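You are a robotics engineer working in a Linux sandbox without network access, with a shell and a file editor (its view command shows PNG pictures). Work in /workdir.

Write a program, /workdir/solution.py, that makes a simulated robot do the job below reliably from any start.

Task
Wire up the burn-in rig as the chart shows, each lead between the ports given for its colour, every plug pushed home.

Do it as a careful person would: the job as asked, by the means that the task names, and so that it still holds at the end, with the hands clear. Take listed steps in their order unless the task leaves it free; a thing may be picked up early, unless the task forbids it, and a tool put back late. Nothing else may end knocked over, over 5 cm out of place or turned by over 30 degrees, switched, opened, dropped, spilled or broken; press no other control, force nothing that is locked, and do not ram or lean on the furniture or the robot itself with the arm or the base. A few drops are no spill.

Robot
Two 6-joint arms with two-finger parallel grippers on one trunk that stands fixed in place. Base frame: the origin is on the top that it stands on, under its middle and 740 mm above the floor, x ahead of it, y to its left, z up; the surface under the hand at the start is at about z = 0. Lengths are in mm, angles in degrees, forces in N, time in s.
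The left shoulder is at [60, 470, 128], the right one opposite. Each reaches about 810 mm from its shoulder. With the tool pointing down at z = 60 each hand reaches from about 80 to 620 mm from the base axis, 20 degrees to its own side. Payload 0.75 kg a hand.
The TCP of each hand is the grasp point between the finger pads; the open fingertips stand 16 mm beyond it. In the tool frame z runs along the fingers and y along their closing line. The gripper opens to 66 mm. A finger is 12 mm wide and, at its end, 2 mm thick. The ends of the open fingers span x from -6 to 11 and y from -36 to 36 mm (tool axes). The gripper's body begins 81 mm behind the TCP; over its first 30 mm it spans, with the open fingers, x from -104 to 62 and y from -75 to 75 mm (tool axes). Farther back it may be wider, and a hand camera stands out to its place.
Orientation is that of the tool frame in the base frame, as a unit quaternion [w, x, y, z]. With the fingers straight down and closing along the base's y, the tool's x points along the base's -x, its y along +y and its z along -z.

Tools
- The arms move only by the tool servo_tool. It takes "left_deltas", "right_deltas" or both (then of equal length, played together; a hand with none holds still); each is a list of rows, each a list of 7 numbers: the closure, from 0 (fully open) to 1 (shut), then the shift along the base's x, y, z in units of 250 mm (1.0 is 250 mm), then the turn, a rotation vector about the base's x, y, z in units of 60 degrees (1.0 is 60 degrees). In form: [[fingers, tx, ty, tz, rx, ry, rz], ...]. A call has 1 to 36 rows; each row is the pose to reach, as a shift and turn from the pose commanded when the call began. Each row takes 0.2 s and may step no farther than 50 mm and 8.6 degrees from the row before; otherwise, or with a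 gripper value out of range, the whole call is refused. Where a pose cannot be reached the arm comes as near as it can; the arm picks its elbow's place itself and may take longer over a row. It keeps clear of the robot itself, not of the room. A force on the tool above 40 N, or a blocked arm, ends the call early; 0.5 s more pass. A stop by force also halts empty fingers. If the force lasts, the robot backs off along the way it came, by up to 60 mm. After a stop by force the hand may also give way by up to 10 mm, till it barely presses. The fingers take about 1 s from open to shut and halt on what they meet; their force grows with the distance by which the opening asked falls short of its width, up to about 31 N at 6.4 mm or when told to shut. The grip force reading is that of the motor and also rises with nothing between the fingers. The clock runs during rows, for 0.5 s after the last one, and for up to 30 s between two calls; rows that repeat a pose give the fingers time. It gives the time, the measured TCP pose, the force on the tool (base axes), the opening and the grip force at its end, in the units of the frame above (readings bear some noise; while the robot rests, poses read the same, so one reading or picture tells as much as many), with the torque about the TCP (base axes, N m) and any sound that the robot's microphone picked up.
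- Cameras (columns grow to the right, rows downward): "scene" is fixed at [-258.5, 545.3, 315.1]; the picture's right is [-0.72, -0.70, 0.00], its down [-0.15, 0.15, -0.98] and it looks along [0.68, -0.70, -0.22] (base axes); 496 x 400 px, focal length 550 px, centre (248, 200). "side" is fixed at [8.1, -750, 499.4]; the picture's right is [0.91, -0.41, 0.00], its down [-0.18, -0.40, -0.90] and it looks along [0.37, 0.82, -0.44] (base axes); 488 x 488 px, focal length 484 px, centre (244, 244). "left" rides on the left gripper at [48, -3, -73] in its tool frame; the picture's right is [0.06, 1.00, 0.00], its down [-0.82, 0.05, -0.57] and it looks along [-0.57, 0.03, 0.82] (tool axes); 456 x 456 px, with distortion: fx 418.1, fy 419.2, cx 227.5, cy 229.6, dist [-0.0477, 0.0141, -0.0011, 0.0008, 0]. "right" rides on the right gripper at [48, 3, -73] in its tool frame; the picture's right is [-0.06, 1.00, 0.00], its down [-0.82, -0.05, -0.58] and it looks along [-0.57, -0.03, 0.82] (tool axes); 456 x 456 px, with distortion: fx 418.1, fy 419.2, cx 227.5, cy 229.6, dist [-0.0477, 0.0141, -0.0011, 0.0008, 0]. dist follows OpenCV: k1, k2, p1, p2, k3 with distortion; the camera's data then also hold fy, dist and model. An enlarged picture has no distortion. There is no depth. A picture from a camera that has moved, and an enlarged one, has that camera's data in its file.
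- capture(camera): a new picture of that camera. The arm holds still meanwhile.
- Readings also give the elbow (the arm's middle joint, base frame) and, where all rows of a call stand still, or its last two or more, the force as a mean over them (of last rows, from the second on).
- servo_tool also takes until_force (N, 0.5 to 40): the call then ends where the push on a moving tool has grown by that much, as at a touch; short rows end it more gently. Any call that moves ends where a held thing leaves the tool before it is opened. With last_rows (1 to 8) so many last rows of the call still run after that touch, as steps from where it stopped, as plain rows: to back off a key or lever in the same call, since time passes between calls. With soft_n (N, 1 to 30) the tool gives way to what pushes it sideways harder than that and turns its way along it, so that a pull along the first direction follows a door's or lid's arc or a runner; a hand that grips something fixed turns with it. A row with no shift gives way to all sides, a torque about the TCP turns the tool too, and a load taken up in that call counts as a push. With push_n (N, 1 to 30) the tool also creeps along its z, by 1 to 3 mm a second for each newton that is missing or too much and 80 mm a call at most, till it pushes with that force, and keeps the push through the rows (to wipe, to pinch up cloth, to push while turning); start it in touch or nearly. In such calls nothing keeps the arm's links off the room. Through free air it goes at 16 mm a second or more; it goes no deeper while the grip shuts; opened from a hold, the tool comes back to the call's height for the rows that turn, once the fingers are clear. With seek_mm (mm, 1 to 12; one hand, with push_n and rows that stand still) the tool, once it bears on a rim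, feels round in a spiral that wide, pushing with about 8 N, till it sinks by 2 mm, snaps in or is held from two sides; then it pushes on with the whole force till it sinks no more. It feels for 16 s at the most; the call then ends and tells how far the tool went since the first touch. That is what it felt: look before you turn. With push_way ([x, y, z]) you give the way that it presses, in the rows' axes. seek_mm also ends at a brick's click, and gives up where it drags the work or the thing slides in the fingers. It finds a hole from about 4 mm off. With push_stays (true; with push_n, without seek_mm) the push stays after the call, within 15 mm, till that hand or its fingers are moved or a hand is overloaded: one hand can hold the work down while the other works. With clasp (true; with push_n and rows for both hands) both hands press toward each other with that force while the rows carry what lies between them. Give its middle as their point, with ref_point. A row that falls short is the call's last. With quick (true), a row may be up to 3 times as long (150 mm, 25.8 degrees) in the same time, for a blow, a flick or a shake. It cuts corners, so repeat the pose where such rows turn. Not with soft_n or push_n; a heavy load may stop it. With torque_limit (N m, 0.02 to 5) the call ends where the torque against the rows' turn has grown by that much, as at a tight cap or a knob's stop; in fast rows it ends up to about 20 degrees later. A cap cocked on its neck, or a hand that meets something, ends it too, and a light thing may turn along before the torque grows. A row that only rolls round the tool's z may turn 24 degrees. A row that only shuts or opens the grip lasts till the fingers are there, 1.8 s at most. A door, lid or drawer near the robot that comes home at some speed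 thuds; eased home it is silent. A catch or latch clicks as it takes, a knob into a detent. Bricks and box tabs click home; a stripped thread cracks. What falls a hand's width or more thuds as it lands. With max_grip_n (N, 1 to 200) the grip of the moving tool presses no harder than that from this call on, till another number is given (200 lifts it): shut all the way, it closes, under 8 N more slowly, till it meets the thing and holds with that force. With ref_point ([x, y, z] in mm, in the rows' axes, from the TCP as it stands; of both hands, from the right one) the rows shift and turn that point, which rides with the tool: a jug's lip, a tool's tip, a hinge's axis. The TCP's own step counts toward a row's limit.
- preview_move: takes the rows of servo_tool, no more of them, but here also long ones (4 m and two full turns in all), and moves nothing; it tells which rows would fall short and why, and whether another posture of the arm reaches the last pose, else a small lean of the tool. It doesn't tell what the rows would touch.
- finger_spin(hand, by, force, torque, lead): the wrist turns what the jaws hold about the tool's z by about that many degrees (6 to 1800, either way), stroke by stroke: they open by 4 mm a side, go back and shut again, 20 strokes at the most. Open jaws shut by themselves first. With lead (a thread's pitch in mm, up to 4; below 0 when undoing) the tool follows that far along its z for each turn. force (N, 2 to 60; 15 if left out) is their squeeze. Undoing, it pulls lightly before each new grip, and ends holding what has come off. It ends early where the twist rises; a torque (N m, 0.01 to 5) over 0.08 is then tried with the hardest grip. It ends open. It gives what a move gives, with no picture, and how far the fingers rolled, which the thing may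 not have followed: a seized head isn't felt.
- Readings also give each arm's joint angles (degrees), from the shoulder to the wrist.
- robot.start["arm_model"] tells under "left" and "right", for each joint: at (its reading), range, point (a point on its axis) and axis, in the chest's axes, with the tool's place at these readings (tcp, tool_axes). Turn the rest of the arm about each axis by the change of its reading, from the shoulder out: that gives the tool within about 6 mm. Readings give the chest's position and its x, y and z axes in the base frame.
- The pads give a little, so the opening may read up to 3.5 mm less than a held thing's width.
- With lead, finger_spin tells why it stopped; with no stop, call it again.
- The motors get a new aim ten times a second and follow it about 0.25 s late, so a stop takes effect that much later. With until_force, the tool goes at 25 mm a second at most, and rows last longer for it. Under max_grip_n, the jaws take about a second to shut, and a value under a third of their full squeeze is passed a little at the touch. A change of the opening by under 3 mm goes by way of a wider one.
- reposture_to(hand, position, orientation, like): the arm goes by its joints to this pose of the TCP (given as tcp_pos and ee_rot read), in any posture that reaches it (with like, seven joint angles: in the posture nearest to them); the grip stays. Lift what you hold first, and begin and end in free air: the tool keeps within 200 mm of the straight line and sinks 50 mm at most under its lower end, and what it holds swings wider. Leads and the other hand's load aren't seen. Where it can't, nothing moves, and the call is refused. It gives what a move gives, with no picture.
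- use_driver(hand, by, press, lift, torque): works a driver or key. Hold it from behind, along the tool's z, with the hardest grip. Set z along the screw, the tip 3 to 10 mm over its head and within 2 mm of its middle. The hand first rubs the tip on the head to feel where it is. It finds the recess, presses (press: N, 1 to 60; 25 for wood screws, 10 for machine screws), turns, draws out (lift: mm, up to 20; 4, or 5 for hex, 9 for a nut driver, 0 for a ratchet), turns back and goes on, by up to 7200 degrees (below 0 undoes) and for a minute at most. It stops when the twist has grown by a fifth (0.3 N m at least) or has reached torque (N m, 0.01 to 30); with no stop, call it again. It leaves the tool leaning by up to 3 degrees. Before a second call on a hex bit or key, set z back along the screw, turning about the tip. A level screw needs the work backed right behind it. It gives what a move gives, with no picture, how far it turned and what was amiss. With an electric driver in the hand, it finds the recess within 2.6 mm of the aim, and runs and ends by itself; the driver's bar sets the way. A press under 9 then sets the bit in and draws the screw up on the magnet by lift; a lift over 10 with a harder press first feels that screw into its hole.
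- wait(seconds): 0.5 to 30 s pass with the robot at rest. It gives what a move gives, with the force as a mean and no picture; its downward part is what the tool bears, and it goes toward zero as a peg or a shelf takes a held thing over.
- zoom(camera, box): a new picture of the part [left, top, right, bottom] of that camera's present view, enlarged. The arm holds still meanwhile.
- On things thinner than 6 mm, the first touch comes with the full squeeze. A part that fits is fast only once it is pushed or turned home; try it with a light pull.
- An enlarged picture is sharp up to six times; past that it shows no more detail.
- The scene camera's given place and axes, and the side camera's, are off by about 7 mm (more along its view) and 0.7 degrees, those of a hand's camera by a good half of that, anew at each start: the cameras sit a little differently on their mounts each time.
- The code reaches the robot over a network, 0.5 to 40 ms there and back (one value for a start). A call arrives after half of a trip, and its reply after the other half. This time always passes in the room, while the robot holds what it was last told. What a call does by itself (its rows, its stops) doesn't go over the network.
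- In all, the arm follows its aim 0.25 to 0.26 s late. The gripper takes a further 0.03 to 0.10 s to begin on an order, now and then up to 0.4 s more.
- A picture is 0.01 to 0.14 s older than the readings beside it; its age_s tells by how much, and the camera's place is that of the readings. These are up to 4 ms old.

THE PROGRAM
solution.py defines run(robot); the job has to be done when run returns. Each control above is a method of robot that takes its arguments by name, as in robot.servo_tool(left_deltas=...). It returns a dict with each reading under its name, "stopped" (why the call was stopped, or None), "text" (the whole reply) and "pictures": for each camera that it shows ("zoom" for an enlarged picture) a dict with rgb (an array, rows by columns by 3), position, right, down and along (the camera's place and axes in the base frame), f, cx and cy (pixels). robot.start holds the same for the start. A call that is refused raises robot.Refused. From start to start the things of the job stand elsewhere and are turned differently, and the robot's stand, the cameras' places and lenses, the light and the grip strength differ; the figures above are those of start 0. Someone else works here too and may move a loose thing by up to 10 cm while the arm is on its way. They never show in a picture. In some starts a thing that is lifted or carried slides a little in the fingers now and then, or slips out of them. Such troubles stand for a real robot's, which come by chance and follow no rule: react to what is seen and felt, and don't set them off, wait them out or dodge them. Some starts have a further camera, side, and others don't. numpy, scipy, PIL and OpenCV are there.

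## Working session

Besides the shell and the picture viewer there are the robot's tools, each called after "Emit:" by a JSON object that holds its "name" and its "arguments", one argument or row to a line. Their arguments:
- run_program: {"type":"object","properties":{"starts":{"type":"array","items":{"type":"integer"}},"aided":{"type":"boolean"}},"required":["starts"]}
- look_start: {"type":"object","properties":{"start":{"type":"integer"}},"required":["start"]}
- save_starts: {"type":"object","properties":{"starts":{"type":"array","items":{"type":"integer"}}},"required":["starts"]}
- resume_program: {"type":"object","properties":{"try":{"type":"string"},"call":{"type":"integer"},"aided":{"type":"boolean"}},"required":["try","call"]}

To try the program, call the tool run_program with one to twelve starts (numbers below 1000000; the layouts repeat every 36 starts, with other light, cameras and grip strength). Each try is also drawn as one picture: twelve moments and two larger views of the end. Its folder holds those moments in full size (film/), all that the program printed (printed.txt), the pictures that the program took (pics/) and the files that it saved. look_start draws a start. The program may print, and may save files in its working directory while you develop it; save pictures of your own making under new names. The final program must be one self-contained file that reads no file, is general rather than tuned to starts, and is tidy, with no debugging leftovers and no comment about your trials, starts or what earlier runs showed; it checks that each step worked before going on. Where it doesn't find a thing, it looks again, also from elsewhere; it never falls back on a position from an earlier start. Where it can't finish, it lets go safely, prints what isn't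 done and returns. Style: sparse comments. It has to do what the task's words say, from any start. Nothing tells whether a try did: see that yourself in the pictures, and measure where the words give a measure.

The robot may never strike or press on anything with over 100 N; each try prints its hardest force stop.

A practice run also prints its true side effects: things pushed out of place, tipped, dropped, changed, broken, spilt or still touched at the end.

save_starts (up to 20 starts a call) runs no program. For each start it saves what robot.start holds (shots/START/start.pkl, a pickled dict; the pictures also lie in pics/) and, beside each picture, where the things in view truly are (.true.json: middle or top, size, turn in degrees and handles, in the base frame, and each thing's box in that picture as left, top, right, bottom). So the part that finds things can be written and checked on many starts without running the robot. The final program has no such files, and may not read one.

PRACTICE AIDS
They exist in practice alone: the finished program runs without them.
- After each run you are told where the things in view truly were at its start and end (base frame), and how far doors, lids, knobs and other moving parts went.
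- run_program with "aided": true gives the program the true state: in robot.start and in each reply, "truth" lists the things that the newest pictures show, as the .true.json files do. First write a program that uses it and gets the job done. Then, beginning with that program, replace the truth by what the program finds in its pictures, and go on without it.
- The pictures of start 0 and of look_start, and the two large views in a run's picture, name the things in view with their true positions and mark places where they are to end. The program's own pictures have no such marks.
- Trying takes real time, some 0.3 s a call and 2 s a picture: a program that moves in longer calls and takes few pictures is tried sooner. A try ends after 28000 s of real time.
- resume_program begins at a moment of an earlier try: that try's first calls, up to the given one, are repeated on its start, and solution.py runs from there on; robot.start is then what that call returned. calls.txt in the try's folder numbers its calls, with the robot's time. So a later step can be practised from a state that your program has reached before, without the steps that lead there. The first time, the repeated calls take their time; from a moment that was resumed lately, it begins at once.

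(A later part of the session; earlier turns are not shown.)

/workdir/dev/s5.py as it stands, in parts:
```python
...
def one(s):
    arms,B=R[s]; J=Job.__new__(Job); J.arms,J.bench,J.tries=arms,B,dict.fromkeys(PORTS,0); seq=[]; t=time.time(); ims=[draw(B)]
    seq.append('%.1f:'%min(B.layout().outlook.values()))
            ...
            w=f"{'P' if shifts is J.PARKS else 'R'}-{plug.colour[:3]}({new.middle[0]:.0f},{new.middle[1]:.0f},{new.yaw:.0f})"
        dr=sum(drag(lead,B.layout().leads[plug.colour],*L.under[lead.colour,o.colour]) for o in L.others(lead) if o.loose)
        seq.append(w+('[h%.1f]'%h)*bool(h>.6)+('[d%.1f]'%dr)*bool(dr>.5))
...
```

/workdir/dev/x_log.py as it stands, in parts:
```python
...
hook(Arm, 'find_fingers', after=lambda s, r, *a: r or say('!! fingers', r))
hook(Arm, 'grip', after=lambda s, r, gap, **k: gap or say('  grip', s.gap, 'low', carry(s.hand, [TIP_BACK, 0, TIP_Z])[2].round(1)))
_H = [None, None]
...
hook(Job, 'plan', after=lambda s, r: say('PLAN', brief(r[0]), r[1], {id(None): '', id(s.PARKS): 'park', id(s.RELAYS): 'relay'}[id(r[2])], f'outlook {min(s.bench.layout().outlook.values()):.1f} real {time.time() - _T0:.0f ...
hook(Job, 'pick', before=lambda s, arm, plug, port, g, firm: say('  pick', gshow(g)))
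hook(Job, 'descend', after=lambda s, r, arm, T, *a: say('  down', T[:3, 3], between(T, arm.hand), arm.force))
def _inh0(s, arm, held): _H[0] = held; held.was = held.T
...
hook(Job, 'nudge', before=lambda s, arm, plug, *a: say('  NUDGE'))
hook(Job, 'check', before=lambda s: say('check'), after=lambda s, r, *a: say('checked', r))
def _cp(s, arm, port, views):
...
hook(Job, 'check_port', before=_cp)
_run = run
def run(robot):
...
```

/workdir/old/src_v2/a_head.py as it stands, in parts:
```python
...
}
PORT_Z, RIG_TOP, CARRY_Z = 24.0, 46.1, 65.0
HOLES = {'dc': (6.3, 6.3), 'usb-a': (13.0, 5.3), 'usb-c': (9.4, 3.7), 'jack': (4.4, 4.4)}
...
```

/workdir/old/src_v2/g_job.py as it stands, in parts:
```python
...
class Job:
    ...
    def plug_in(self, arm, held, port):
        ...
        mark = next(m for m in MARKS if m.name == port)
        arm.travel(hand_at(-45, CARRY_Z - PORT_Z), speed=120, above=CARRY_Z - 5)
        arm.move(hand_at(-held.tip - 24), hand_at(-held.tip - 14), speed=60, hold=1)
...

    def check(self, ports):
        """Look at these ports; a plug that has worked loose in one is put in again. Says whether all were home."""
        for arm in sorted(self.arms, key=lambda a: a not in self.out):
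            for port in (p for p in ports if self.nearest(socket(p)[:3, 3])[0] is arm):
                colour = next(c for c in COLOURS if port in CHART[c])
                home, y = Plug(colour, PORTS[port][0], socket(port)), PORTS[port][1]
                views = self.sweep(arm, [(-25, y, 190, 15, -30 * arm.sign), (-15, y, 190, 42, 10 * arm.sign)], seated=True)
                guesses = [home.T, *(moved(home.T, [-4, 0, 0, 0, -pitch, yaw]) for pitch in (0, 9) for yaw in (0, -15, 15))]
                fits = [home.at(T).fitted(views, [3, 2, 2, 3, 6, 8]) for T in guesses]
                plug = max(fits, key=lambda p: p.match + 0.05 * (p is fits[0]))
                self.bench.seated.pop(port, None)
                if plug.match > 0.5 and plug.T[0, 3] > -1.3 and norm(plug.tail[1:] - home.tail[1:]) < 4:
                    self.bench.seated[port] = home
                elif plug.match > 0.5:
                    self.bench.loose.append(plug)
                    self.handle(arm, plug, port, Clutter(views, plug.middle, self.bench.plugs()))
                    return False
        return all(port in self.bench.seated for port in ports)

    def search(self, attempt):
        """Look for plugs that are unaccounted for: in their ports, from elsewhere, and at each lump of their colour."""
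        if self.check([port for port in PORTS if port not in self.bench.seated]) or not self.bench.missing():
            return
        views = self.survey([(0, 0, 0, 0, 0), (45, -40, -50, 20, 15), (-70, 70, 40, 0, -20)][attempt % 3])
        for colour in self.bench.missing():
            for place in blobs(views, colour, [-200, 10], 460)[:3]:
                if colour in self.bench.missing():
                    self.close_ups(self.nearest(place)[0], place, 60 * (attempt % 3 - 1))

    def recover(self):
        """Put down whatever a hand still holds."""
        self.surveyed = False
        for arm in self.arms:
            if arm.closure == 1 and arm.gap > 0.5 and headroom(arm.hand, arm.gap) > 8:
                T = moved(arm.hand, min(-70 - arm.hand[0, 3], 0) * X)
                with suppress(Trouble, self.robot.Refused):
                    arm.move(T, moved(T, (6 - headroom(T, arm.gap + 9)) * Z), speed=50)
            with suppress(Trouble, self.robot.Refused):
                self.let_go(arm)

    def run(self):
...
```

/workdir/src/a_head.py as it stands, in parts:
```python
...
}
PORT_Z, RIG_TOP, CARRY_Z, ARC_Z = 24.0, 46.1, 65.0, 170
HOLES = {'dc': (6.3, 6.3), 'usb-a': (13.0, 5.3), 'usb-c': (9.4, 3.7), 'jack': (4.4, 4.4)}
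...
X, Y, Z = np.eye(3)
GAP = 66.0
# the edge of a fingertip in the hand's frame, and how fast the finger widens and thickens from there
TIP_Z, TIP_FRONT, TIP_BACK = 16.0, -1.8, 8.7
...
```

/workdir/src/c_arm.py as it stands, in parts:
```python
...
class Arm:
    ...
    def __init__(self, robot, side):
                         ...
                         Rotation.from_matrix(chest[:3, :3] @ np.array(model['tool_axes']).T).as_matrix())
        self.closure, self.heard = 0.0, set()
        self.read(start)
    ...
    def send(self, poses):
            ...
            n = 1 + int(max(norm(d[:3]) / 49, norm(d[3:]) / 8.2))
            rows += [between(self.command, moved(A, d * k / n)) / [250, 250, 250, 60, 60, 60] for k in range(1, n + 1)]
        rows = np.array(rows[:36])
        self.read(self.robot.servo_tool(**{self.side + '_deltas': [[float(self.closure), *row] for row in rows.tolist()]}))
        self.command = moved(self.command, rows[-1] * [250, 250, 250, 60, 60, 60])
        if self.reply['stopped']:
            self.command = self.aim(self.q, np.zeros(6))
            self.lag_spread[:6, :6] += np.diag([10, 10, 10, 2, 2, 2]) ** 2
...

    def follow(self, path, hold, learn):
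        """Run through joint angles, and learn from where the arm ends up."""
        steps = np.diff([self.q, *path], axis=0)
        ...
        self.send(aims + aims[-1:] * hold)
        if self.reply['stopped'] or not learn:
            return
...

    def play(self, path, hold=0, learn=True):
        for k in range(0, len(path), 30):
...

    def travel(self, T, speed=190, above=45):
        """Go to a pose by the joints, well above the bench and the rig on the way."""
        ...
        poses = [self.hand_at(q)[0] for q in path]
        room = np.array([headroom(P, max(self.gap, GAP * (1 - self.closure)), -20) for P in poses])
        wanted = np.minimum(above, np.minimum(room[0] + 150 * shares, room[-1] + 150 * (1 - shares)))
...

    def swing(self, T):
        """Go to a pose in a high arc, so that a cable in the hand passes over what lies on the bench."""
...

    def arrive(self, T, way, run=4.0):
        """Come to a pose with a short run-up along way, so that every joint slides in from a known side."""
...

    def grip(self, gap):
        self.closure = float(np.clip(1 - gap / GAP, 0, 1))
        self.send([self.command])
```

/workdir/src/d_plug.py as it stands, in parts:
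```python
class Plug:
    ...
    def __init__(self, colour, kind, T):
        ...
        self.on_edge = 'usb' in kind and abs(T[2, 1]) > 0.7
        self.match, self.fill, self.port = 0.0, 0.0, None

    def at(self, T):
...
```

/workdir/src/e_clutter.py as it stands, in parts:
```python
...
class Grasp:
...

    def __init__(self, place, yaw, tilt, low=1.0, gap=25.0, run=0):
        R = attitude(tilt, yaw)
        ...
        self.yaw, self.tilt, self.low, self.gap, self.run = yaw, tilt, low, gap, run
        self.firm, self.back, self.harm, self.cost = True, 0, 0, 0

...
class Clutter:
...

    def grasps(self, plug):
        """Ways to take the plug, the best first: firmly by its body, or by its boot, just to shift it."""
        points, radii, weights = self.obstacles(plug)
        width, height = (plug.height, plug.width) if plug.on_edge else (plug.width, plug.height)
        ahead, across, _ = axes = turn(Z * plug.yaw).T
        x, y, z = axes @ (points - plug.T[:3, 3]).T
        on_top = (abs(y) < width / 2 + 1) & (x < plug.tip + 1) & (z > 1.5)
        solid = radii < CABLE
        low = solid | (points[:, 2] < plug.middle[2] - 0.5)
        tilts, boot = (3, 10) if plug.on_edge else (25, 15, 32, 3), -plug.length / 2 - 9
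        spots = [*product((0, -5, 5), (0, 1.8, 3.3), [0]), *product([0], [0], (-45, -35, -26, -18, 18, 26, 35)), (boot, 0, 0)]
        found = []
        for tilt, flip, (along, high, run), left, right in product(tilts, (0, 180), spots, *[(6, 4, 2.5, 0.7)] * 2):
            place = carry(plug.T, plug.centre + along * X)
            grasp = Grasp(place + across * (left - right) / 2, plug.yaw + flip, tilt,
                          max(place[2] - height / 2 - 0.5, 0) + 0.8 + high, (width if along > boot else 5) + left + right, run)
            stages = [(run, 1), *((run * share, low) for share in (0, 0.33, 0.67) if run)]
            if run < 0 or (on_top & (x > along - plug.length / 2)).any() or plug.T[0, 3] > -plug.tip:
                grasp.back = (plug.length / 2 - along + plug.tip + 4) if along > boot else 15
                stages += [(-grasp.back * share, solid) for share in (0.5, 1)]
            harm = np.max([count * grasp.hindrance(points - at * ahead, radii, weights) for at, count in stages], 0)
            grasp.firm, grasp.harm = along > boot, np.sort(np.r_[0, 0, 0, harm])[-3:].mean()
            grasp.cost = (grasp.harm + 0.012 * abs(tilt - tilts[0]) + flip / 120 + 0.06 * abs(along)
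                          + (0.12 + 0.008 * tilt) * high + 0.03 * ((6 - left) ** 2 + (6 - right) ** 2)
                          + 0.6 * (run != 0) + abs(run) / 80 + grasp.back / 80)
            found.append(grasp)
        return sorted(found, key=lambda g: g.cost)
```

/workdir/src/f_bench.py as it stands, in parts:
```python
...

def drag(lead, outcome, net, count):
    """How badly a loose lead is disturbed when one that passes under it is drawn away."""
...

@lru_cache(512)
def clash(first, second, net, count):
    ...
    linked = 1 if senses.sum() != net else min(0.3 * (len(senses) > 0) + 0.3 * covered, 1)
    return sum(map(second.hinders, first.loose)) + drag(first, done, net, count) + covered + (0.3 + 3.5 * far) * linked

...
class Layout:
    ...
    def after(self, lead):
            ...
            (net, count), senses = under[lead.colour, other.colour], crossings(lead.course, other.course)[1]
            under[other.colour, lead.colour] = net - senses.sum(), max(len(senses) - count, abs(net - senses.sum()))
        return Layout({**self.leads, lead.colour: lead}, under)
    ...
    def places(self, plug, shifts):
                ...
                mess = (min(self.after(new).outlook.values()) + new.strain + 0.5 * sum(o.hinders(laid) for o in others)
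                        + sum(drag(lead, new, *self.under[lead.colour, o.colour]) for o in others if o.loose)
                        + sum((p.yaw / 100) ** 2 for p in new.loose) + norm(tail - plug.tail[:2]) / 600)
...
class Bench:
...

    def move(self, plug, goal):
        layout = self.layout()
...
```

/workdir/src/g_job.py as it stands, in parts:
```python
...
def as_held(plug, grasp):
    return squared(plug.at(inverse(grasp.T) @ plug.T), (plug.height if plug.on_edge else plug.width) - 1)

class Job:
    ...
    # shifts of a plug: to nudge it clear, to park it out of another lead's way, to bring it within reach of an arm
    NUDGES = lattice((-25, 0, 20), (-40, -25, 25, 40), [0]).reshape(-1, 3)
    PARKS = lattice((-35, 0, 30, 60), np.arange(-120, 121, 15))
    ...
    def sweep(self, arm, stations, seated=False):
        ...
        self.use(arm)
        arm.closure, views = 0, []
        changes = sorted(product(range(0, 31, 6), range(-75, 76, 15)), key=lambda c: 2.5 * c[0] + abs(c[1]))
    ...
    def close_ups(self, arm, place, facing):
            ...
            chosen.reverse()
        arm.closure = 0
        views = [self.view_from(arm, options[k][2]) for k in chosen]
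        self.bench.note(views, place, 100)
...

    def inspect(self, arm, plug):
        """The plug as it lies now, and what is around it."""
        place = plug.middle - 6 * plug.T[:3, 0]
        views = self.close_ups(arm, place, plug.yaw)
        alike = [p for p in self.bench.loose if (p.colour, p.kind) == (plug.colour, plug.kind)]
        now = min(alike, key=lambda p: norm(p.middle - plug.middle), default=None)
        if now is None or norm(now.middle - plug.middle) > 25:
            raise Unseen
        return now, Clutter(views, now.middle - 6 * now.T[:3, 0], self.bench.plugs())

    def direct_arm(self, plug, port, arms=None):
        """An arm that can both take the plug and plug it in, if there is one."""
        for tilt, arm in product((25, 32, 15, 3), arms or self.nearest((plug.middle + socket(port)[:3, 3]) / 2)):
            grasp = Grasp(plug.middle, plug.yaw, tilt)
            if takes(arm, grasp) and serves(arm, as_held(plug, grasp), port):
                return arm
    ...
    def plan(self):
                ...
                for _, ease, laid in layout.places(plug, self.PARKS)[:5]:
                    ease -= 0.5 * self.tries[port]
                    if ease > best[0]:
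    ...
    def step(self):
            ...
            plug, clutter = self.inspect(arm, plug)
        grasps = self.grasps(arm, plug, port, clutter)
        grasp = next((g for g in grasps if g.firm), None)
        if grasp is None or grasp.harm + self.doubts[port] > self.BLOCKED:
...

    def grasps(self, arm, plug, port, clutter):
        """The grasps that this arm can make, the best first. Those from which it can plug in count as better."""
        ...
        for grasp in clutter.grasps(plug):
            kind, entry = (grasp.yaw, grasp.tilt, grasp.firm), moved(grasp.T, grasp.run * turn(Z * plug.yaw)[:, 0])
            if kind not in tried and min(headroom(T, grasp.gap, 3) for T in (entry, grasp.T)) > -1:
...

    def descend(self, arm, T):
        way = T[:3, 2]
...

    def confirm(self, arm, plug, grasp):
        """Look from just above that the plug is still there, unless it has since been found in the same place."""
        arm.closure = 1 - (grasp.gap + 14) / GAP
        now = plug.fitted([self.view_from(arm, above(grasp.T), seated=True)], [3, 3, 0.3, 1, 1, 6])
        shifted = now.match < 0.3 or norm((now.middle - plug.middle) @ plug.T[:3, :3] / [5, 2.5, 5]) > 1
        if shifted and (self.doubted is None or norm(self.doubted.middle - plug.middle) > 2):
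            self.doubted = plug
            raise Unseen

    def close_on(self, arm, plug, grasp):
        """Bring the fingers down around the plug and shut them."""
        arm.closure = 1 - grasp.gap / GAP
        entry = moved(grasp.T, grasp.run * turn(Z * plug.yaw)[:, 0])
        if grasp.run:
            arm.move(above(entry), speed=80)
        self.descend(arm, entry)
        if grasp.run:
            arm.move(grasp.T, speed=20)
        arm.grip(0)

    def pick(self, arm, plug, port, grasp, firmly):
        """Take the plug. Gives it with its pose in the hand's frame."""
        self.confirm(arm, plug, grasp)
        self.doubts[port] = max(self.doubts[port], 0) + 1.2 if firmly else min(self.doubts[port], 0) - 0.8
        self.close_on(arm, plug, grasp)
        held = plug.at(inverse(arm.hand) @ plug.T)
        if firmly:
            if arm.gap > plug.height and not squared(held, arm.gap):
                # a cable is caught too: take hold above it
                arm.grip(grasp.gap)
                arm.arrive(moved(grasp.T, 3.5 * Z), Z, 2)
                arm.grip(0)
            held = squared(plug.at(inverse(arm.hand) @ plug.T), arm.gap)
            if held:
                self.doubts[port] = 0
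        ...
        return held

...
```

```bash
cd /workdir/dev; cat > e1.py <<'EOF'
from ed import *
import re
sub('a_head.py','PORT_Z, RIG_TOP, CARRY_Z, ARC_Z = 24.0, 46.1, 65.0, 170','PORT_Z, RIG_TOP, CARRY_Z = 24.0, 46.1, 65.0')
sub('a_head.py','GAP = 66.0\n','# openings of the fingers: the widest, and one that holds a plug hard but cannot crush a cable\nGAP, HOLD = 66.0, 2.2\n')
cut('c_arm.py','    def swing(self, T):','    def arrive(','')
sub('g_job.py','arm.swing(hand_at(-45, CARRY_Z - PORT_Z))','arm.travel(hand_at(-45, CARRY_Z - PORT_Z), speed=120, above=CARRY_Z - 5)')
sub('g_job.py','arm.swing(moved(T, CARRY_Z * Z))','arm.travel(moved(T, (CARRY_Z - 5) * Z), speed=120, above=CARRY_Z - 5)')
# arm
sub('c_arm.py','self.closure, self.heard = 0.0, set()','self.opening, self.heard = GAP, set()')
sub('c_arm.py','''        rows = np.array(rows[:36])
        self.read(self.robot.servo_tool(**{self.side + '_deltas': [[float(self.closure), *row] for row in rows.tolist()]}))
        self.command = moved(self.command, rows[-1] * [250, 250, 250, 60, 60, 60])
''','''        rows = np.array(rows[:36])
        deltas = np.insert(rows / [250, 250, 250, 60, 60, 60], 0, max(1 - self.opening / GAP, 0), axis=1)
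        self.read(self.robot.servo_tool(**{self.side + '_deltas': deltas.tolist()}))
        self.command = moved(self.command, rows[-1])
''')
sub('c_arm.py',' / [250, 250, 250, 60, 60, 60] for k in range(1, n + 1)]',' for k in range(1, n + 1)]')
sub('c_arm.py','''    def follow(self, path, hold, learn):
        """Run through joint angles, and learn from where the arm ends up."""''','''    def short_of(self, q):
        return norm((self.hand_at(q)[0] - self.hand)[:3, 3])

    def follow(self, path, hold, touch):
        """Run through joint angles, and learn from where the arm ends up, unless a miss of touch mm tells of contact."""''')
sub('c_arm.py',"if self.reply['stopped'] or not learn:","if self.reply['stopped'] or self.short_of(path[-1]) >= touch:")
cut('c_arm.py','    def play(self','    def travel(','''    def play(self, path, hold=0, touch=np.inf):
        for k in range(0, len(path), 30):
            self.follow(np.array(path[k:k + 30]), hold if k + 30 >= len(path) else 0, touch)
            if self.reply['stopped']:
                raise Trouble(f'the {self.side} arm was stopped: {self.reply["stopped"]}')
        if self.short_of(path[-1]) > 30:
            raise Trouble(f'the {self.side} arm fell short')

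    def move(self, *poses, speed=150, hold=0, touch=np.inf):
        """Go in straight lines through poses of the hand."""
        path = [self.q]
        for A, B in zip([self.hand, *poses], poses):
            path += self.line(A, B, path[-1], speed)
        self.play(path[1:], hold, touch)

''')
sub('c_arm.py','max(self.gap, GAP * (1 - self.closure))','max(self.gap, self.opening)')
sub('c_arm.py','''    def grip(self, gap):
        self.closure = float(np.clip(1 - gap / GAP, 0, 1))
''','''    def grip(self, opening):
        self.opening = opening
''')
# job
sub('g_job.py','arm.closure, views = 0, []','arm.opening, views = GAP, []')
sub('g_job.py','        arm.closure = 0\n','        arm.opening = GAP\n')
sub('g_job.py','speed=10, learn=False','speed=10, touch=0')
cut('g_job.py','    def inspect(self','    def direct_arm(','''    def inspect(self, arm, plug):
        """The plug as it lies now, and what is around it."""
        for _ in range(2):
            views, before = self.close_ups(arm, plug.middle - 6 * plug.T[:3, 0], plug.yaw), plug
            alike = [p for p in self.bench.loose if (p.colour, p.kind) == (plug.colour, plug.kind)]
            plug = min(alike, key=lambda p: norm(p.middle - before.middle), default=None)
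            if plug is None:
                break
            if norm(plug.middle - before.middle) < 25:
                return plug, Clutter(views, plug.middle - 6 * plug.T[:3, 0], self.bench.plugs())
            if len(self.bench.open_ports(plug.colour)) == 2:
                break
        raise Unseen

''')
cut('g_job.py','    def descend(self','    def in_hand(','''    def confirm(self, arm, plug, grasp):
        """Look from just above that the plug is still there, unless it has since been found in the same place."""
        arm.opening = grasp.gap + 14
        now = plug.fitted([self.view_from(arm, above(grasp.T), seated=True)], [3, 3, 0.3, 1, 1, 6])
        shifted = now.match < 0.3 or norm((now.middle - plug.middle) @ plug.T[:3, :3] / [5, 2.5, 5]) > 1
        if shifted and (self.doubted is None or norm(self.doubted.middle - plug.middle) > 2):
            self.doubted = plug
            raise Unseen

    def descend(self, arm, T):
        """Says whether the fingers got all the way down."""
        way = T[:3, 2]
        near = moved(T, -14 * way)
        arm.move(near, speed=45)
        for _ in range(3):
            if abs(between(arm.hand, near)[:3] @ T[:3, 1]) < 0.8:
                break
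            arm.arrive(near, way)
        arm.move(T, speed=18, touch=4)
        if 1.2 < abs(between(arm.hand, T)[2]) < 3.8:
            arm.arrive(T, way, 3)
        return between(T, arm.hand)[2] < 3.8

    def straddle(self, arm, plug, grasp):
        """Bring the open fingers down around a plug; wider, if one of them lands on it."""
        entry = moved(grasp.T, grasp.run * turn(Z * plug.yaw)[:, 0])
        if grasp.run:
            arm.move(above(entry), speed=80)
        for wider in (0, 3.2, 6.4):
            arm.opening = grasp.gap + wider
            if self.descend(arm, entry):
                break
        if grasp.run:
            arm.move(grasp.T, speed=20, touch=4)

    def pick(self, arm, plug, port, grasp, firmly):
        """Take the plug. Gives it with its pose in the hand's frame."""
        self.confirm(arm, plug, grasp)
        self.doubts[port] = max(self.doubts[port], 0) + 1.2 if firmly else min(self.doubts[port], 0) - 0.8
        self.surveyed = False
        self.straddle(arm, plug, grasp)
        if grasp.firm:
            # a light touch shows whether a cable is caught too; if so, take hold above it
            arm.grip(plug.breadth - 1.5)
            if arm.gap > plug.breadth + 0.6:
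                arm.grip(grasp.gap + 2)
                arm.arrive(moved(grasp.T, max(plug.middle[2] - grasp.low - 0.5, 1.5) * Z), Z, 2)
                arm.grip(plug.breadth - 1.5)
            if arm.gap > plug.breadth + 0.6 and firmly:
                raise Trouble(f'something is caught with the {plug.colour} plug')
        if not grasp.firm or arm.gap <= plug.breadth + 0.6:
            arm.grip(HOLD)
        held = plug.at(inverse(arm.hand) @ plug.T)
        held = squared(held, arm.gap) if firmly else held
        if not held:
            raise Trouble(f'the fingers closed to {arm.gap} mm on the {plug.colour} plug')
        if firmly:
            self.doubts[port] = 0
        ahead = turn(Z * plug.yaw)[:, 0]
        back = grasp.back and not self.bench.tautens(plug.middle, -grasp.back * ahead)
        clear = moved(arm.hand, -grasp.back * ahead + 1.5 * Z if back else -6 * ahead + 8 * Z)
        arm.move(clear, moved(clear, (28 if firmly else 4) * Z), speed=50)
        return held

''')
sub('d_plug.py','''        self.match, self.fill, self.port = 0.0, 0.0, None
''','''        self.breadth = self.height if self.on_edge else self.width
        self.match, self.fill, self.port = 0.0, 0.0, None
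''')
sub('g_job.py','(plug.height if plug.on_edge else plug.width) - 1','plug.breadth - 1')
sub('g_job.py','''        if arm.closure == 1:
            arm.send(''','''        if arm.opening < 16:
            arm.send(''')
sub('g_job.py','if arm.closure == 1 and arm.gap > 0.5 and headroom','if arm.opening == HOLD and headroom')
sub('g_job.py','NUDGES = lattice((-25, 0, 20), (-40, -25, 25, 40), [0]).reshape(-1, 3)','NUDGES = np.array([s for s in product((-25, 0, 25, 50), (-40, -22, 0, 22, 40), [0]) if any(s)], float)')
sub('g_job.py','''            if headroom(down, arm.gap + 9) > 0 and arm.reaches(down, above(down)):
''','''            if headroom(down, arm.gap + 9) > 0 and arm.reaches(down, above(down)) and not self.bench.tautens(now.middle, shift):
''')
sub('f_bench.py','''    def move(self, plug, goal):''','''    def tautens(self, place, shift):
        """Whether fingers that make this shift low over the bench could drag a finished lead out of its ports."""
        way = np.array([place, place + shift + 12 * unit(shift)])[:, :2]
        return any(not self.open_ports(colour) and distance(course, way).min() < 15
                   and norm(course[[0, -1]] - way[1]).sum() > max(LEAD - 25, norm(course[[0, -1]] - way[0]).sum())
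                   for colour, course in self.courses.items())

    def move(self, plug, goal):''')
cut('f_bench.py','def drag(','@lru_cache(512)','''def drag(lead, outcome, other, net, count):
    """How badly another loose lead is disturbed when one that passes under it is moved."""
    shift = outcome.course - lead.course
    towards = ramp(unit(shift.mean(0)) @ unit((other.course - lead.course).mean(0)), -0.5, 0.3)
    return ((0.25 + 0.75 * towards) * min(count, 2) + 1.2 * abs(net)) * ramp(norm(shift).mean(), 5, 100)


''')
sub('f_bench.py','drag(first, done, net, count)','drag(first, done, second, net, count)')
sub('f_bench.py','drag(lead, new, *self','drag(lead, new, o, *self')
sub('f_bench.py','''            under[other.colour, lead.colour] = net''','''            under[lead.colour, other.colour] = net, min(count, max(len(senses), abs(net)))
            under[other.colour, lead.colour] = net''')
sub('g_job.py','ease -= 0.5 * self.tries[port]','ease -= 0.8 * self.tries[port]')
cut('g_job.py','    def check(self):','    def recover(','''    def check(self, ports):
        """Look at these ports again. Says whether all their plugs were home."""
        verdicts = []
        for box in list(SHADES)[::1 if self.arms[0] in self.out else -1]:
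            row = [port for port in PORTS if port.startswith(box) and port in ports]
            for pair in (row[k:k + 2] for k in range(0, len(row), 2)):
                y = np.mean([PORTS[port][1] for port in pair])
                arm = self.nearest([0, y, 0])[0]
                views = self.sweep(arm, [(-25, y, 190, 15, -30 * arm.sign), (-15, y, 190, 42, 10 * arm.sign)], seated=True)
                verdicts += [self.check_port(arm, port, views) for port in pair]
        return all(verdicts)

    def check_port(self, arm, port, views):
        """Says whether the plug was home. One that stands out a little or is hard to see is felt for and pressed in."""
        bench, home = self.bench, seated_in(port)
        guesses = (home.at(home.T @ pose(x * X, turn(Z * yaw))) for x in (0, -6) for yaw in (0, -12, 12, -22, 22))
        plug = max((guess.fitted(views, [2, 0.5, 0.2, 3, 4, 5]) for guess in guesses), key=lambda p: p.score)
        hole = max((mark.find(view, 4)[1] for mark in MARKS if mark.name == port for view in views), default=0)
        seen, presses = plug.score > 0.5, self.pressed.count(port)
        there = seen or port in bench.seated and hole < 0.8
        if there and port in bench.seated and (plug.T[0, 3] > -1 - 1.5 * presses if seen else presses):
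            return True
        if there and self.press_in(arm, port, plug if seen else home, views):
            bench.loose = [p for p in bench.loose if p.colour != home.colour or norm(p.middle - home.middle) > 15]
            bench.seated[port] = seated_in(port)
        elif bench.seated.pop(port, None):
            self.surveyed = False
        return False

    def press_in(self, arm, port, plug, views):
        """Says whether there was a plug to press."""
        clutter = Clutter(views, plug.middle, [plug, *(p for p in self.bench.plugs() if norm(p.middle - plug.middle) > 15)])
        grasp = min(self.grasps(arm, plug, port, clutter), key=lambda g: g.cost + 50 * (not g.firm))
        arm.opening = grasp.gap
        arm.travel(above(grasp.T))
        self.pressed.append(port)
        self.straddle(arm, plug, grasp)
        arm.grip(HOLD)
        there = arm.gap > plug.height - 2
        goal = moved(arm.hand, max(-plug.T[0, 3], 0) * X)
        for force in (5, 9, 12) if there else ():
            arm.press(goal, force * X)
        self.let_go(arm)
        return there

''')
cut('g_job.py',"                if any('pop' in","                else:\n                    break",'''                if any('pop' in arm.heard for arm in self.arms):
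                    for arm in self.arms:
                        arm.heard.clear()
                    self.pressed.clear()
                    self.check(list(self.bench.seated))
                elif len(self.bench.seated) == len(PORTS):
                    if self.check(PORTS) and not any('pop' in arm.heard for arm in self.arms):
                        return True
                elif not self.surveyed:
                    self.survey()
                elif self.bench.loose:
                    self.step()
                elif self.searches < 9:
                    self.check(PORTS.keys() - self.bench.seated)
                    self.surveyed = False
''')
EOF
python3 e1.py; grep -n "closure\|learn" ../src/*.py; sed -i 's/drag(lead,B.layout().leads\[plug.colour\],\*/drag(lead,B.layout().leads[plug.colour],o,*/' s5.py
python3 - <<'EOF'
s=open('/workdir/dev/x_log.py').read()
s=s.replace("gap or say('  grip', s.gap,","gap > 16 or say('  grip', round(gap, 1), s.gap, s.reply[s.side + '_grip_force'],")
i=s.index("def _cp"); j=s.index("_run = run")
s=s[:i]+'''def _cp(s, arm, port, views): _H[0] = None; keep('check', n=_N[0] - 1, port=port, views=[v.n for v in views])
hook(Job, 'check_port', before=_cp, after=lambda s, r, arm, port, v: r or say('  !! port', port, 'kept' if port in s.bench.seated else 'EMPTY'))
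hook(Job, 'press_in', before=lambda s, arm, port, p, v: say('  PRESS', port, p.T[0, 3].round(1), show(p)))
'''+s[j:]
s=s.replace("before=lambda s: say('check')","before=lambda s, p: say('check', len(p))").replace("say('  down', T","say('  down' if r else '  !! blocked', T")
open('/workdir/dev/x_log.py','w').write(s)
EOF
./mk.sh dev/x_log.py; OMP_NUM_THREADS=1 python3 s5.py 2 3 12 30 | sort -n
```

```text
../src/c_arm.py:215:        """Run through joint angles, and learn from where the arm ends up, unless a miss of touch mm tells of contact."""multiprocessing.pool.RemoteTraceback: 
"""
Traceback (most recent call last):
  File "/workdir/dev/s5.py", line 16, in one
    plug,port,shifts=J.plan(); J.tries[port]+=1; arm=J.direct_arm(plug,port); L=B.layout(); lead=L.leads[plug.colour]
                                                     ~~~~~~~~~~~~^^^^^^^^^^^
  File "/workdir/dev/core.py", line 1449, in direct_arm
    if takes(arm, grasp) and serves(arm, as_held(plug, grasp), port):
                                         ~~~~~~~^^^^^^^^^^^^^
  File "/workdir/dev/core.py", line 1326, in as_held
    return squared(plug.at(inverse(grasp.T) @ plug.T), plug.breadth - 1)
                                                       ^^^^^^^^^^^^
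AttributeError: 'Plug' object has no attribute 'breadth'
"""

The above exception was the direct cause of the following exception:

Traceback (most recent call last):
  File "/workdir/dev/s5.py", line 30, in <module>
    ims=sum(Pool(2).map(one,list(map(int,sys.argv[1:])),1),[]); mont(ims[:30],5,(390,190),'sv',['']*30)
            ~~~~~~~~~~~^^^^^^^^^^^^^^^^^^^^^^^^^^^^^^^^^^^
AttributeError: 'Plug' object has no attribute 'breadth'
```

```bash
cat > /workdir/solution.py <<'EOF'
import numpy as np
def run(robot):
    def go(gap, d, n=3):
        r = robot.servo_tool(left_deltas=[[1 - gap / 66, *(np.array(d) / 250 * k / n), 0, 0, 0] for k in range(1, n + 1)])
        print(gap, d, '->', r['left_tcp_pos'], r['left_ft_force'], r['stopped'])
    def truth():
        r = robot.capture(camera='scene'); r2 = robot.capture(camera='left')
        print([(t['centre'], t.get('yaw')) for t in r2['truth'] if t['name'] in ('red plug', 'green plug')])
    truth()
    go(29, [0, 0, 22]); go(8, [0, 0, 0], 1); go(8, [0, 0, -17]); go(8, [0, 30, 0], 8); go(30, [0, 0, 20]); truth()
    go(8, [0, -2, 0], 2); go(8, [0, 0, -20]); go(8, [-30, 0, 0], 8); go(30, [0, 0, 25]); truth()
EOF
```

```text
(no output)
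```

Emit:
{"name": "resume_program", "arguments": {
  "try": "018_start38",
  "call": 212,
  "aided": true
}}

```text
start 38: the program ran to its end; ended at 370 s after 15 calls; force stops 0; side effects: none; picture: runs/021_start38/film.png
truly, at the start (base frame, mm): black lead middle [203.0, 78.0, 3.0]; black plug middle [316.0, 75.0, 6.0], turned -105.0 degrees; black plug middle [321.0, 36.0, 6.0], turned -102.0 degrees; red lead middle [190.0, -97.0, 3.0]; red plug middle [311.0, -93.0, 5.0], turned -99.0 degrees; red plug middle [305.0, -138.0, 5.0], turned -99.0 degrees; yellow lead middle [233.0, 133.0, 3.0]; yellow plug middle [353.0, 179.0, 5.0], turned -74.0 degrees; yellow plug middle [338.0, 139.0, 5.0], turned -70.0 degrees; blue lead middle [237.0, -169.0, 2.0]; blue plug middle [357.0, -176.0, 5.0], turned -104.0 degrees; blue plug middle [347.0, -220.0, 5.0], turned -104.0 degrees; green lead middle [258.0, -80.0, 2.0]; green plug middle [379.0, -63.0, 5.0], turned -93.0 degrees; green plug middle [376.0, -109.0, 5.0], turned -93.0 degrees; white lead middle [242.0, -330.0, 2.0]
truly, at the end (base frame, mm): black lead middle [294.0, 134.0, 12.0]; black plug middle [411.0, 170.0, 24.0], turned -90.0 degrees; black plug middle [411.0, 111.0, 24.0], turned -90.0 degrees; red lead middle [189.0, -85.0, 3.0]; red plug middle [308.0, -30.0, 5.0], turned -80.0 degrees; red plug middle [305.0, -138.0, 5.0], turned -99.0 degrees; yellow lead middle [213.0, 152.0, 4.0]; blue lead middle [237.0, -169.0, 2.0]; blue plug middle [357.0, -176.0, 5.0], turned -104.0 degrees; blue plug middle [347.0, -220.0, 5.0], turned -104.0 degrees; green lead middle [238.0, -61.0, 2.0]; green plug middle [367.0, -113.0, 5.0], turned -102.0 degrees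; white lead middle [242.0, -330.0, 2.0]; white plug middle [355.0, -278.0, 5.0], turned -76.0 degrees; white plug middle [366.0, -323.0, 5.0], turned -76.0 degrees; docked watch head middle [469.0, -88.0, 51.0], turned -20.0 degrees
[([310.0, -90.0, 5.0], -102.0), ([305.0, -138.0, 5.0], -99.0), ([367.0, -113.0, 5.0], -102.0)]
29 [0, 0, 22] -> [303.1, -89.5, 30.0] [-1.2, 3.9, -1.6] None
8 [0, 0, 0] -> [303.1, -90.1, 31.7] [-0.7, 2.1, -0.5] None
8 [0, 0, -17] -> [304.3, -93.8, 31.0] [-0.3, -1.7, 4.8] None
8 [0, 30, 0] -> [302.4, -69.8, 30.8] [1.9, -10.4, 8.9] None
30 [0, 0, 20] -> [302.2, -59.6, 30.6] [-0.2, 1.6, -1.5] None
[([311.0, -48.0, 5.0], -86.0), ([305.0, -138.0, 5.0], -99.0), ([346.0, -9.0, 5.0], -83.0), ([367.0, -113.0, 5.0], -102.0)]
8 [0, -2, 0] -> [303.7, -61.1, 34.9] [-1.0, 2.3, -1.7] None
8 [0, 0, -20] -> [305.4, -65.8, 33.5] [1.4, -0.8, 1.5] None
8 [-30, 0, 0] -> [282.9, -63.2, 20.8] [4.4, -8.0, 3.2] None
30 [0, 0, 25] -> [274.5, -58.2, 27.0] [0.2, 1.3, -2.5] None
[([308.0, -30.0, 5.0], -80.0), ([305.0, -138.0, 5.0], -99.0), ([367.0, -113.0, 5.0], -102.0)]
```

```bash
cd /workdir/dev; cat > e1.py <<'EOF'
from ed import *
cut('e_clutter.py','    def grasps(self, plug):',None,'''    def grasps(self, plug):
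        """Ways to take the plug, the best first: firmly by its body or, just to shift it, by its boot or from on top."""
        points, radii, weights = self.obstacles(plug)
        width, height = plug.breadth, plug.width + plug.height - plug.breadth
        ahead, across, _ = axes = turn(Z * plug.yaw).T
        x, y, z = axes @ (points - plug.T[:3, 3]).T
        on_top = (abs(y) < width / 2 + 1) & (x < plug.tip + 1) & (z > 1.5)
        solid = radii < CABLE
        low = solid | (points[:, 2] < plug.middle[2] - 0.5)
        tilts, boot = (3, 10) if plug.on_edge else (25, 15, 32, 3), -plug.length / 2 - 9
        spots = [*product((0, -5, 5), (0, 1.8, 3.3), [0]), *product([0], [0], (-45, -35, -26, -18, 18, 26, 35))]
        found = []

        def rate(grasp, stages, cost):
            harm = np.max([count * grasp.hindrance(points - at * ahead, radii, weights) for at, count in stages], 0)
            grasp.harm = np.sort(np.r_[0, 0, 0, harm])[-3:].mean()
            grasp.cost = grasp.harm + cost + 0.012 * abs(grasp.tilt - tilts[0])
            found.append(grasp)

        for tilt, flip, (along, high, run), *sides in product(tilts, (0, 180), [*spots, (boot, 0, 0)], *[(6, 4, 2.5, 1)] * 2):
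            place = carry(plug.T, plug.centre + along * X) + across * (sides[0] - sides[1]) / 2
            grasp = Grasp(place, plug.yaw + flip, tilt, max(place[2] - height / 2 - 0.5, 0) + 0.8 + high,
                          (width if along > boot else 5) + sum(sides), run, firm=along > boot)
            stages = [(run, 1), *((run * share, low) for share in (0, 0.33, 0.67) if run)]
            if grasp.firm and (run < 0 or (on_top & (x > along - plug.length / 2)).any() or plug.T[0, 3] > -plug.tip):
                grasp.back = plug.length / 2 - along + plug.tip + 4
                stages += [(-grasp.back * share, solid) for share in (0.5, 1)]
            rate(grasp, stages, flip / 120 + 0.06 * abs(along) + (0.12 + 0.008 * tilt) * high + 0.6 * (run != 0)
                 + 0.035 * sum((6 - side) ** 2 for side in sides) + (abs(run) + grasp.back) / 80)
        for tilt, yaw, along in product((25, 15, 32, 3, -12), range(-80, 81, 20), (0, -8, 8)):
            place = carry(plug.T, plug.centre + along * X)
            rate(Grasp(place, yaw, tilt, place[2] + height / 2, HOLD, firm=False), [(0, 1)], 2.2 + 0.06 * abs(along))
        return sorted(found, key=lambda g: g.cost)


''')
sub('e_clutter.py','gap=25.0, run=0):','gap=25.0, run=0, firm=True):')
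sub('e_clutter.py','self.cost = True, 0, 0, 0','self.cost = firm, 0, 0, 0')
cut('g_job.py','        grasps = self.grasps(arm, plug, port, clutter)\n        grasp = next','    def grasps(self','''        grasps, doubt = self.grasps(arm, plug, port, clutter), self.doubts[port]
        grasp = next((g for g in grasps if g.firm), None)
        blocked = grasp is None or grasp.harm + doubt > self.BLOCKED
        if blocked:
            grasp = min(grasps, key=lambda g: g.cost + g.firm * max(doubt, 0) + min(doubt, 0) * self.chance.random())
        self.confirm(arm, plug, grasp)
        self.surveyed, self.doubts[port] = False, min(doubt, 0) - 0.8 if blocked else max(doubt, 0) + 1.2
        self.straddle(arm, plug, grasp)
        if blocked:
            return self.nudge(arm, plug, grasp)
        held = self.pick(arm, plug, grasp)
        self.doubts[port] = 0
        if shifts is None and serves(arm, held, port) and self.plug_in(arm, held, port):
            self.bench.move(plug, seated_in(port))
            self.let_go(arm)
            self.surveyed = bool(self.bench.open_ports(plug.colour))
        else:
            self.lay_down(arm, plug, held, port, self.RELAYS if shifts is None else shifts)

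''')
sub('g_job.py','(grasp.yaw, grasp.tilt, grasp.firm), moved','(grasp.yaw, grasp.tilt, grasp.firm), moved')
cut('g_job.py','    def pick(self','    def in_hand(','''    def pick(self, arm, plug, grasp):
        """Grip and lift the plug. Gives it with its pose in the hand's frame."""
        # a light touch shows whether a cable is caught too; if so, take hold above it
        arm.grip(plug.breadth - 1.5)
        if arm.gap > plug.breadth + 0.6:
            arm.grip(grasp.gap + 2)
            arm.arrive(moved(grasp.T, max(plug.middle[2] - grasp.low - 0.5, 1.5) * Z), Z, 2)
            arm.grip(plug.breadth - 1.5)
        if arm.gap > plug.breadth + 0.6:
            raise Trouble(f'something is caught with the {plug.colour} plug')
        arm.grip(HOLD)
        held = squared(plug.at(inverse(arm.hand) @ plug.T), arm.gap)
        if not held:
            raise Trouble(f'the fingers closed to {arm.gap} mm on the {plug.colour} plug')
        ahead = turn(Z * plug.yaw)[:, 0]
        back = grasp.back and not self.bench.tautens(plug.middle, -grasp.back * ahead)
        clear = moved(arm.hand, -grasp.back * ahead + 1.5 * Z if back else -6 * ahead + 8 * Z)
        arm.move(clear, moved(clear, 28 * Z), speed=50)
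        return held

''')
cut('g_job.py','    def nudge(self','    def check(self','''    def nudge(self, arm, plug, grasp):
        """Slide the plug a little way aside, so that it comes free of what lies on or against it."""
        layout = self.bench.layout()
        lead = layout.leads[plug.colour]

        def cost(shift):
            laid, passing = (plug.at(moved(plug.T, shift * share)) for share in (1, 0.4))
            return (sum(other.hinders(laid) for other in layout.others(lead)) + lead.after(plug, laid).strain
                    + sum(crowds(p, passing) * (3 if p.port else 0.7) for p in self.bench.plugs() if p is not plug)
                    + 9 * ramp(abs(laid.middle[:2] - [-155, 20]), np.array([85, 300]), np.array([185, 450])).sum()
                    + norm(shift) / 100 + self.chance.random() / 3)

        arm.grip(plug.breadth - 2 if grasp.firm else HOLD)
        start = moved(grasp.T, (-6 if grasp.gap == HOLD else 1.5) * Z)
        for shift in sorted(self.NUDGES, key=cost):
            T = moved(start, shift)
            if headroom(T, arm.gap + 9) > 0 and arm.reaches(T, above(T)) and not self.bench.tautens(plug.middle, shift):
                arm.move(start, T, speed=35, touch=0)
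                arm.move(moved(grasp.T, shift + 2 * Z), speed=20, touch=0)
                self.bench.move(plug, plug.at(moved(plug.T, shift)))
                break
        self.let_go(arm)

''')
sub('g_job.py','if arm.opening < 16:','if arm.opening <= max(HOLD, arm.gap - 0.5):')
EOF
python3 e1.py
sed -i 's/arms,B=R\[s\];/arms,B=R[s]; B.loose=[p.at(p.T) for p in B.loose];/' s5.py
python3 - <<'EOF'
s=open('/workdir/dev/x_log.py').read()
s=s.replace("hook(Job, 'pick', before=lambda s, arm, plug, port, g, firm:","hook(Job, 'straddle', before=lambda s, arm, plug, g:")
open('/workdir/dev/x_log.py','w').write(s)
EOF
./mk.sh dev/x_log.py; OMP_NUM_THREADS=1 python3 s5.py 2 3 12 30 | sort -n
```

```text
2 8.2: P-gre(-83,71,12) red red[h1.2] blu blu whi whi gre gre R-yel(-229,114,-67)[d1.3] bla bla yel!0.7 yel | blared redgre blugre 27s
3 4.0: P-bla(-133,117,-28) red red gre gre R-yel(-146,-7,-47) yel yel bla bla blu blu[h1.3] whi whi | redgre 20s
12 7.7: P-bla(-95,126,-16) whi[d3.3] whi[h1.6][d4.4] gre gre P-red(-67,81,14)[h0.8] P-blu(-177,-252,-15)[h1.1] R-yel(-60,40,-28) yel yel bla bla red red blu blu[h1.4] | redyel bluwhi 25s
30 7.2: P-red(-132,-76,-14) blu blu whi whi R-gre(-88,-58,-33)[d1.2] R-gre(-58,19,-18)[d0.8] gre[d2.0] gre[h1.0][d1.4] R-yel(-226,48,-48)[d1.3] P-bla(-145,274,24)[d0.7] red red[h1.0] yel yel bla bla | blared 43s
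```

```bash
cd /workdir; ls; ls src dev runs; wc -l src/*.py solution.py
```

```text
__pycache__
dev
old
pics
runs
shots
solution.py
src
start0
v
dev:
__pycache__
all36.py
ba0.pkl
ba0.py
bench36.pkl
cache36.py
cam.py
core.py
e1.py
ed.py
fits.pkl
fits2.pkl
g1.py
kin.py
l1.py
ld.py
lg.sh
m.py
mk.sh
mont.py
mont2.py
o1.txt
o2.txt
obs.pkl
obs2.pkl
p1.py
p2.py
p3.py
plot.py
plugs36.pkl
q1.py
q2.py
q3.py
q4.py
q5.py
r1.py
r2.py
r3.py
r4.py
r5.py
r6.py
r7.py
r8.py
r9.py
rig.py
s1.py
s2.py
s3.py
s4.py
s5.py
sm.py
surv13.pkl
sv.py
t1.py
t2.py
t3.py
t4.py
t5.py
t6.py
t7.py
t8.py
vis.py
x1.py
x2.py
x3.py
x4.py
x5.py
x6.py
x7.py
x_arc.py
x_common.py
x_log.py
z1.py

runs:
003_start0
004_start0
004_start1
005_start0
005_start1
005_start17
005_start7
006_start0
006_start1
006_start2
007_start0
008_start0
009_start11
009_start16
009_start19
009_start2
009_start30
009_start8
010_start0
011_start0
011_start2
011_start8
012_start10
012_start12
012_start13
012_start14
012_start15
012_start18
012_start20
012_start3
012_start4
012_start5
012_start6
012_start9
013_start0
013_start10
013_start12
013_start18
013_start2
013_start21
013_start22
013_start23
013_start24
013_start3
013_start5
013_start6
014_start1
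014_start11
014_start16
014_start17
014_start19
014_start25
014_start26
014_start7
014_start8
015_start27
015_start28
015_start29
015_start30
015_start31
015_start32
015_start33
015_start34
015_start35
016_start0
017_start10
017_start2
017_start3
017_start30
018_start2
018_start3
018_start38
018_start39
018_start74
018_start75
019_start38
020_start38
021_start38

src:
a_head.py
b_view.py
c_arm.py
d_plug.py
e_clutter.py
f_bench.py
g_job.py
   143 src/a_head.py
   260 src/b_view.py
   302 src/c_arm.py
   210 src/d_plug.py
   125 src/e_clutter.py
   267 src/f_bench.py
   490 src/g_job.py
  1879 solution.py
  3676 total
```

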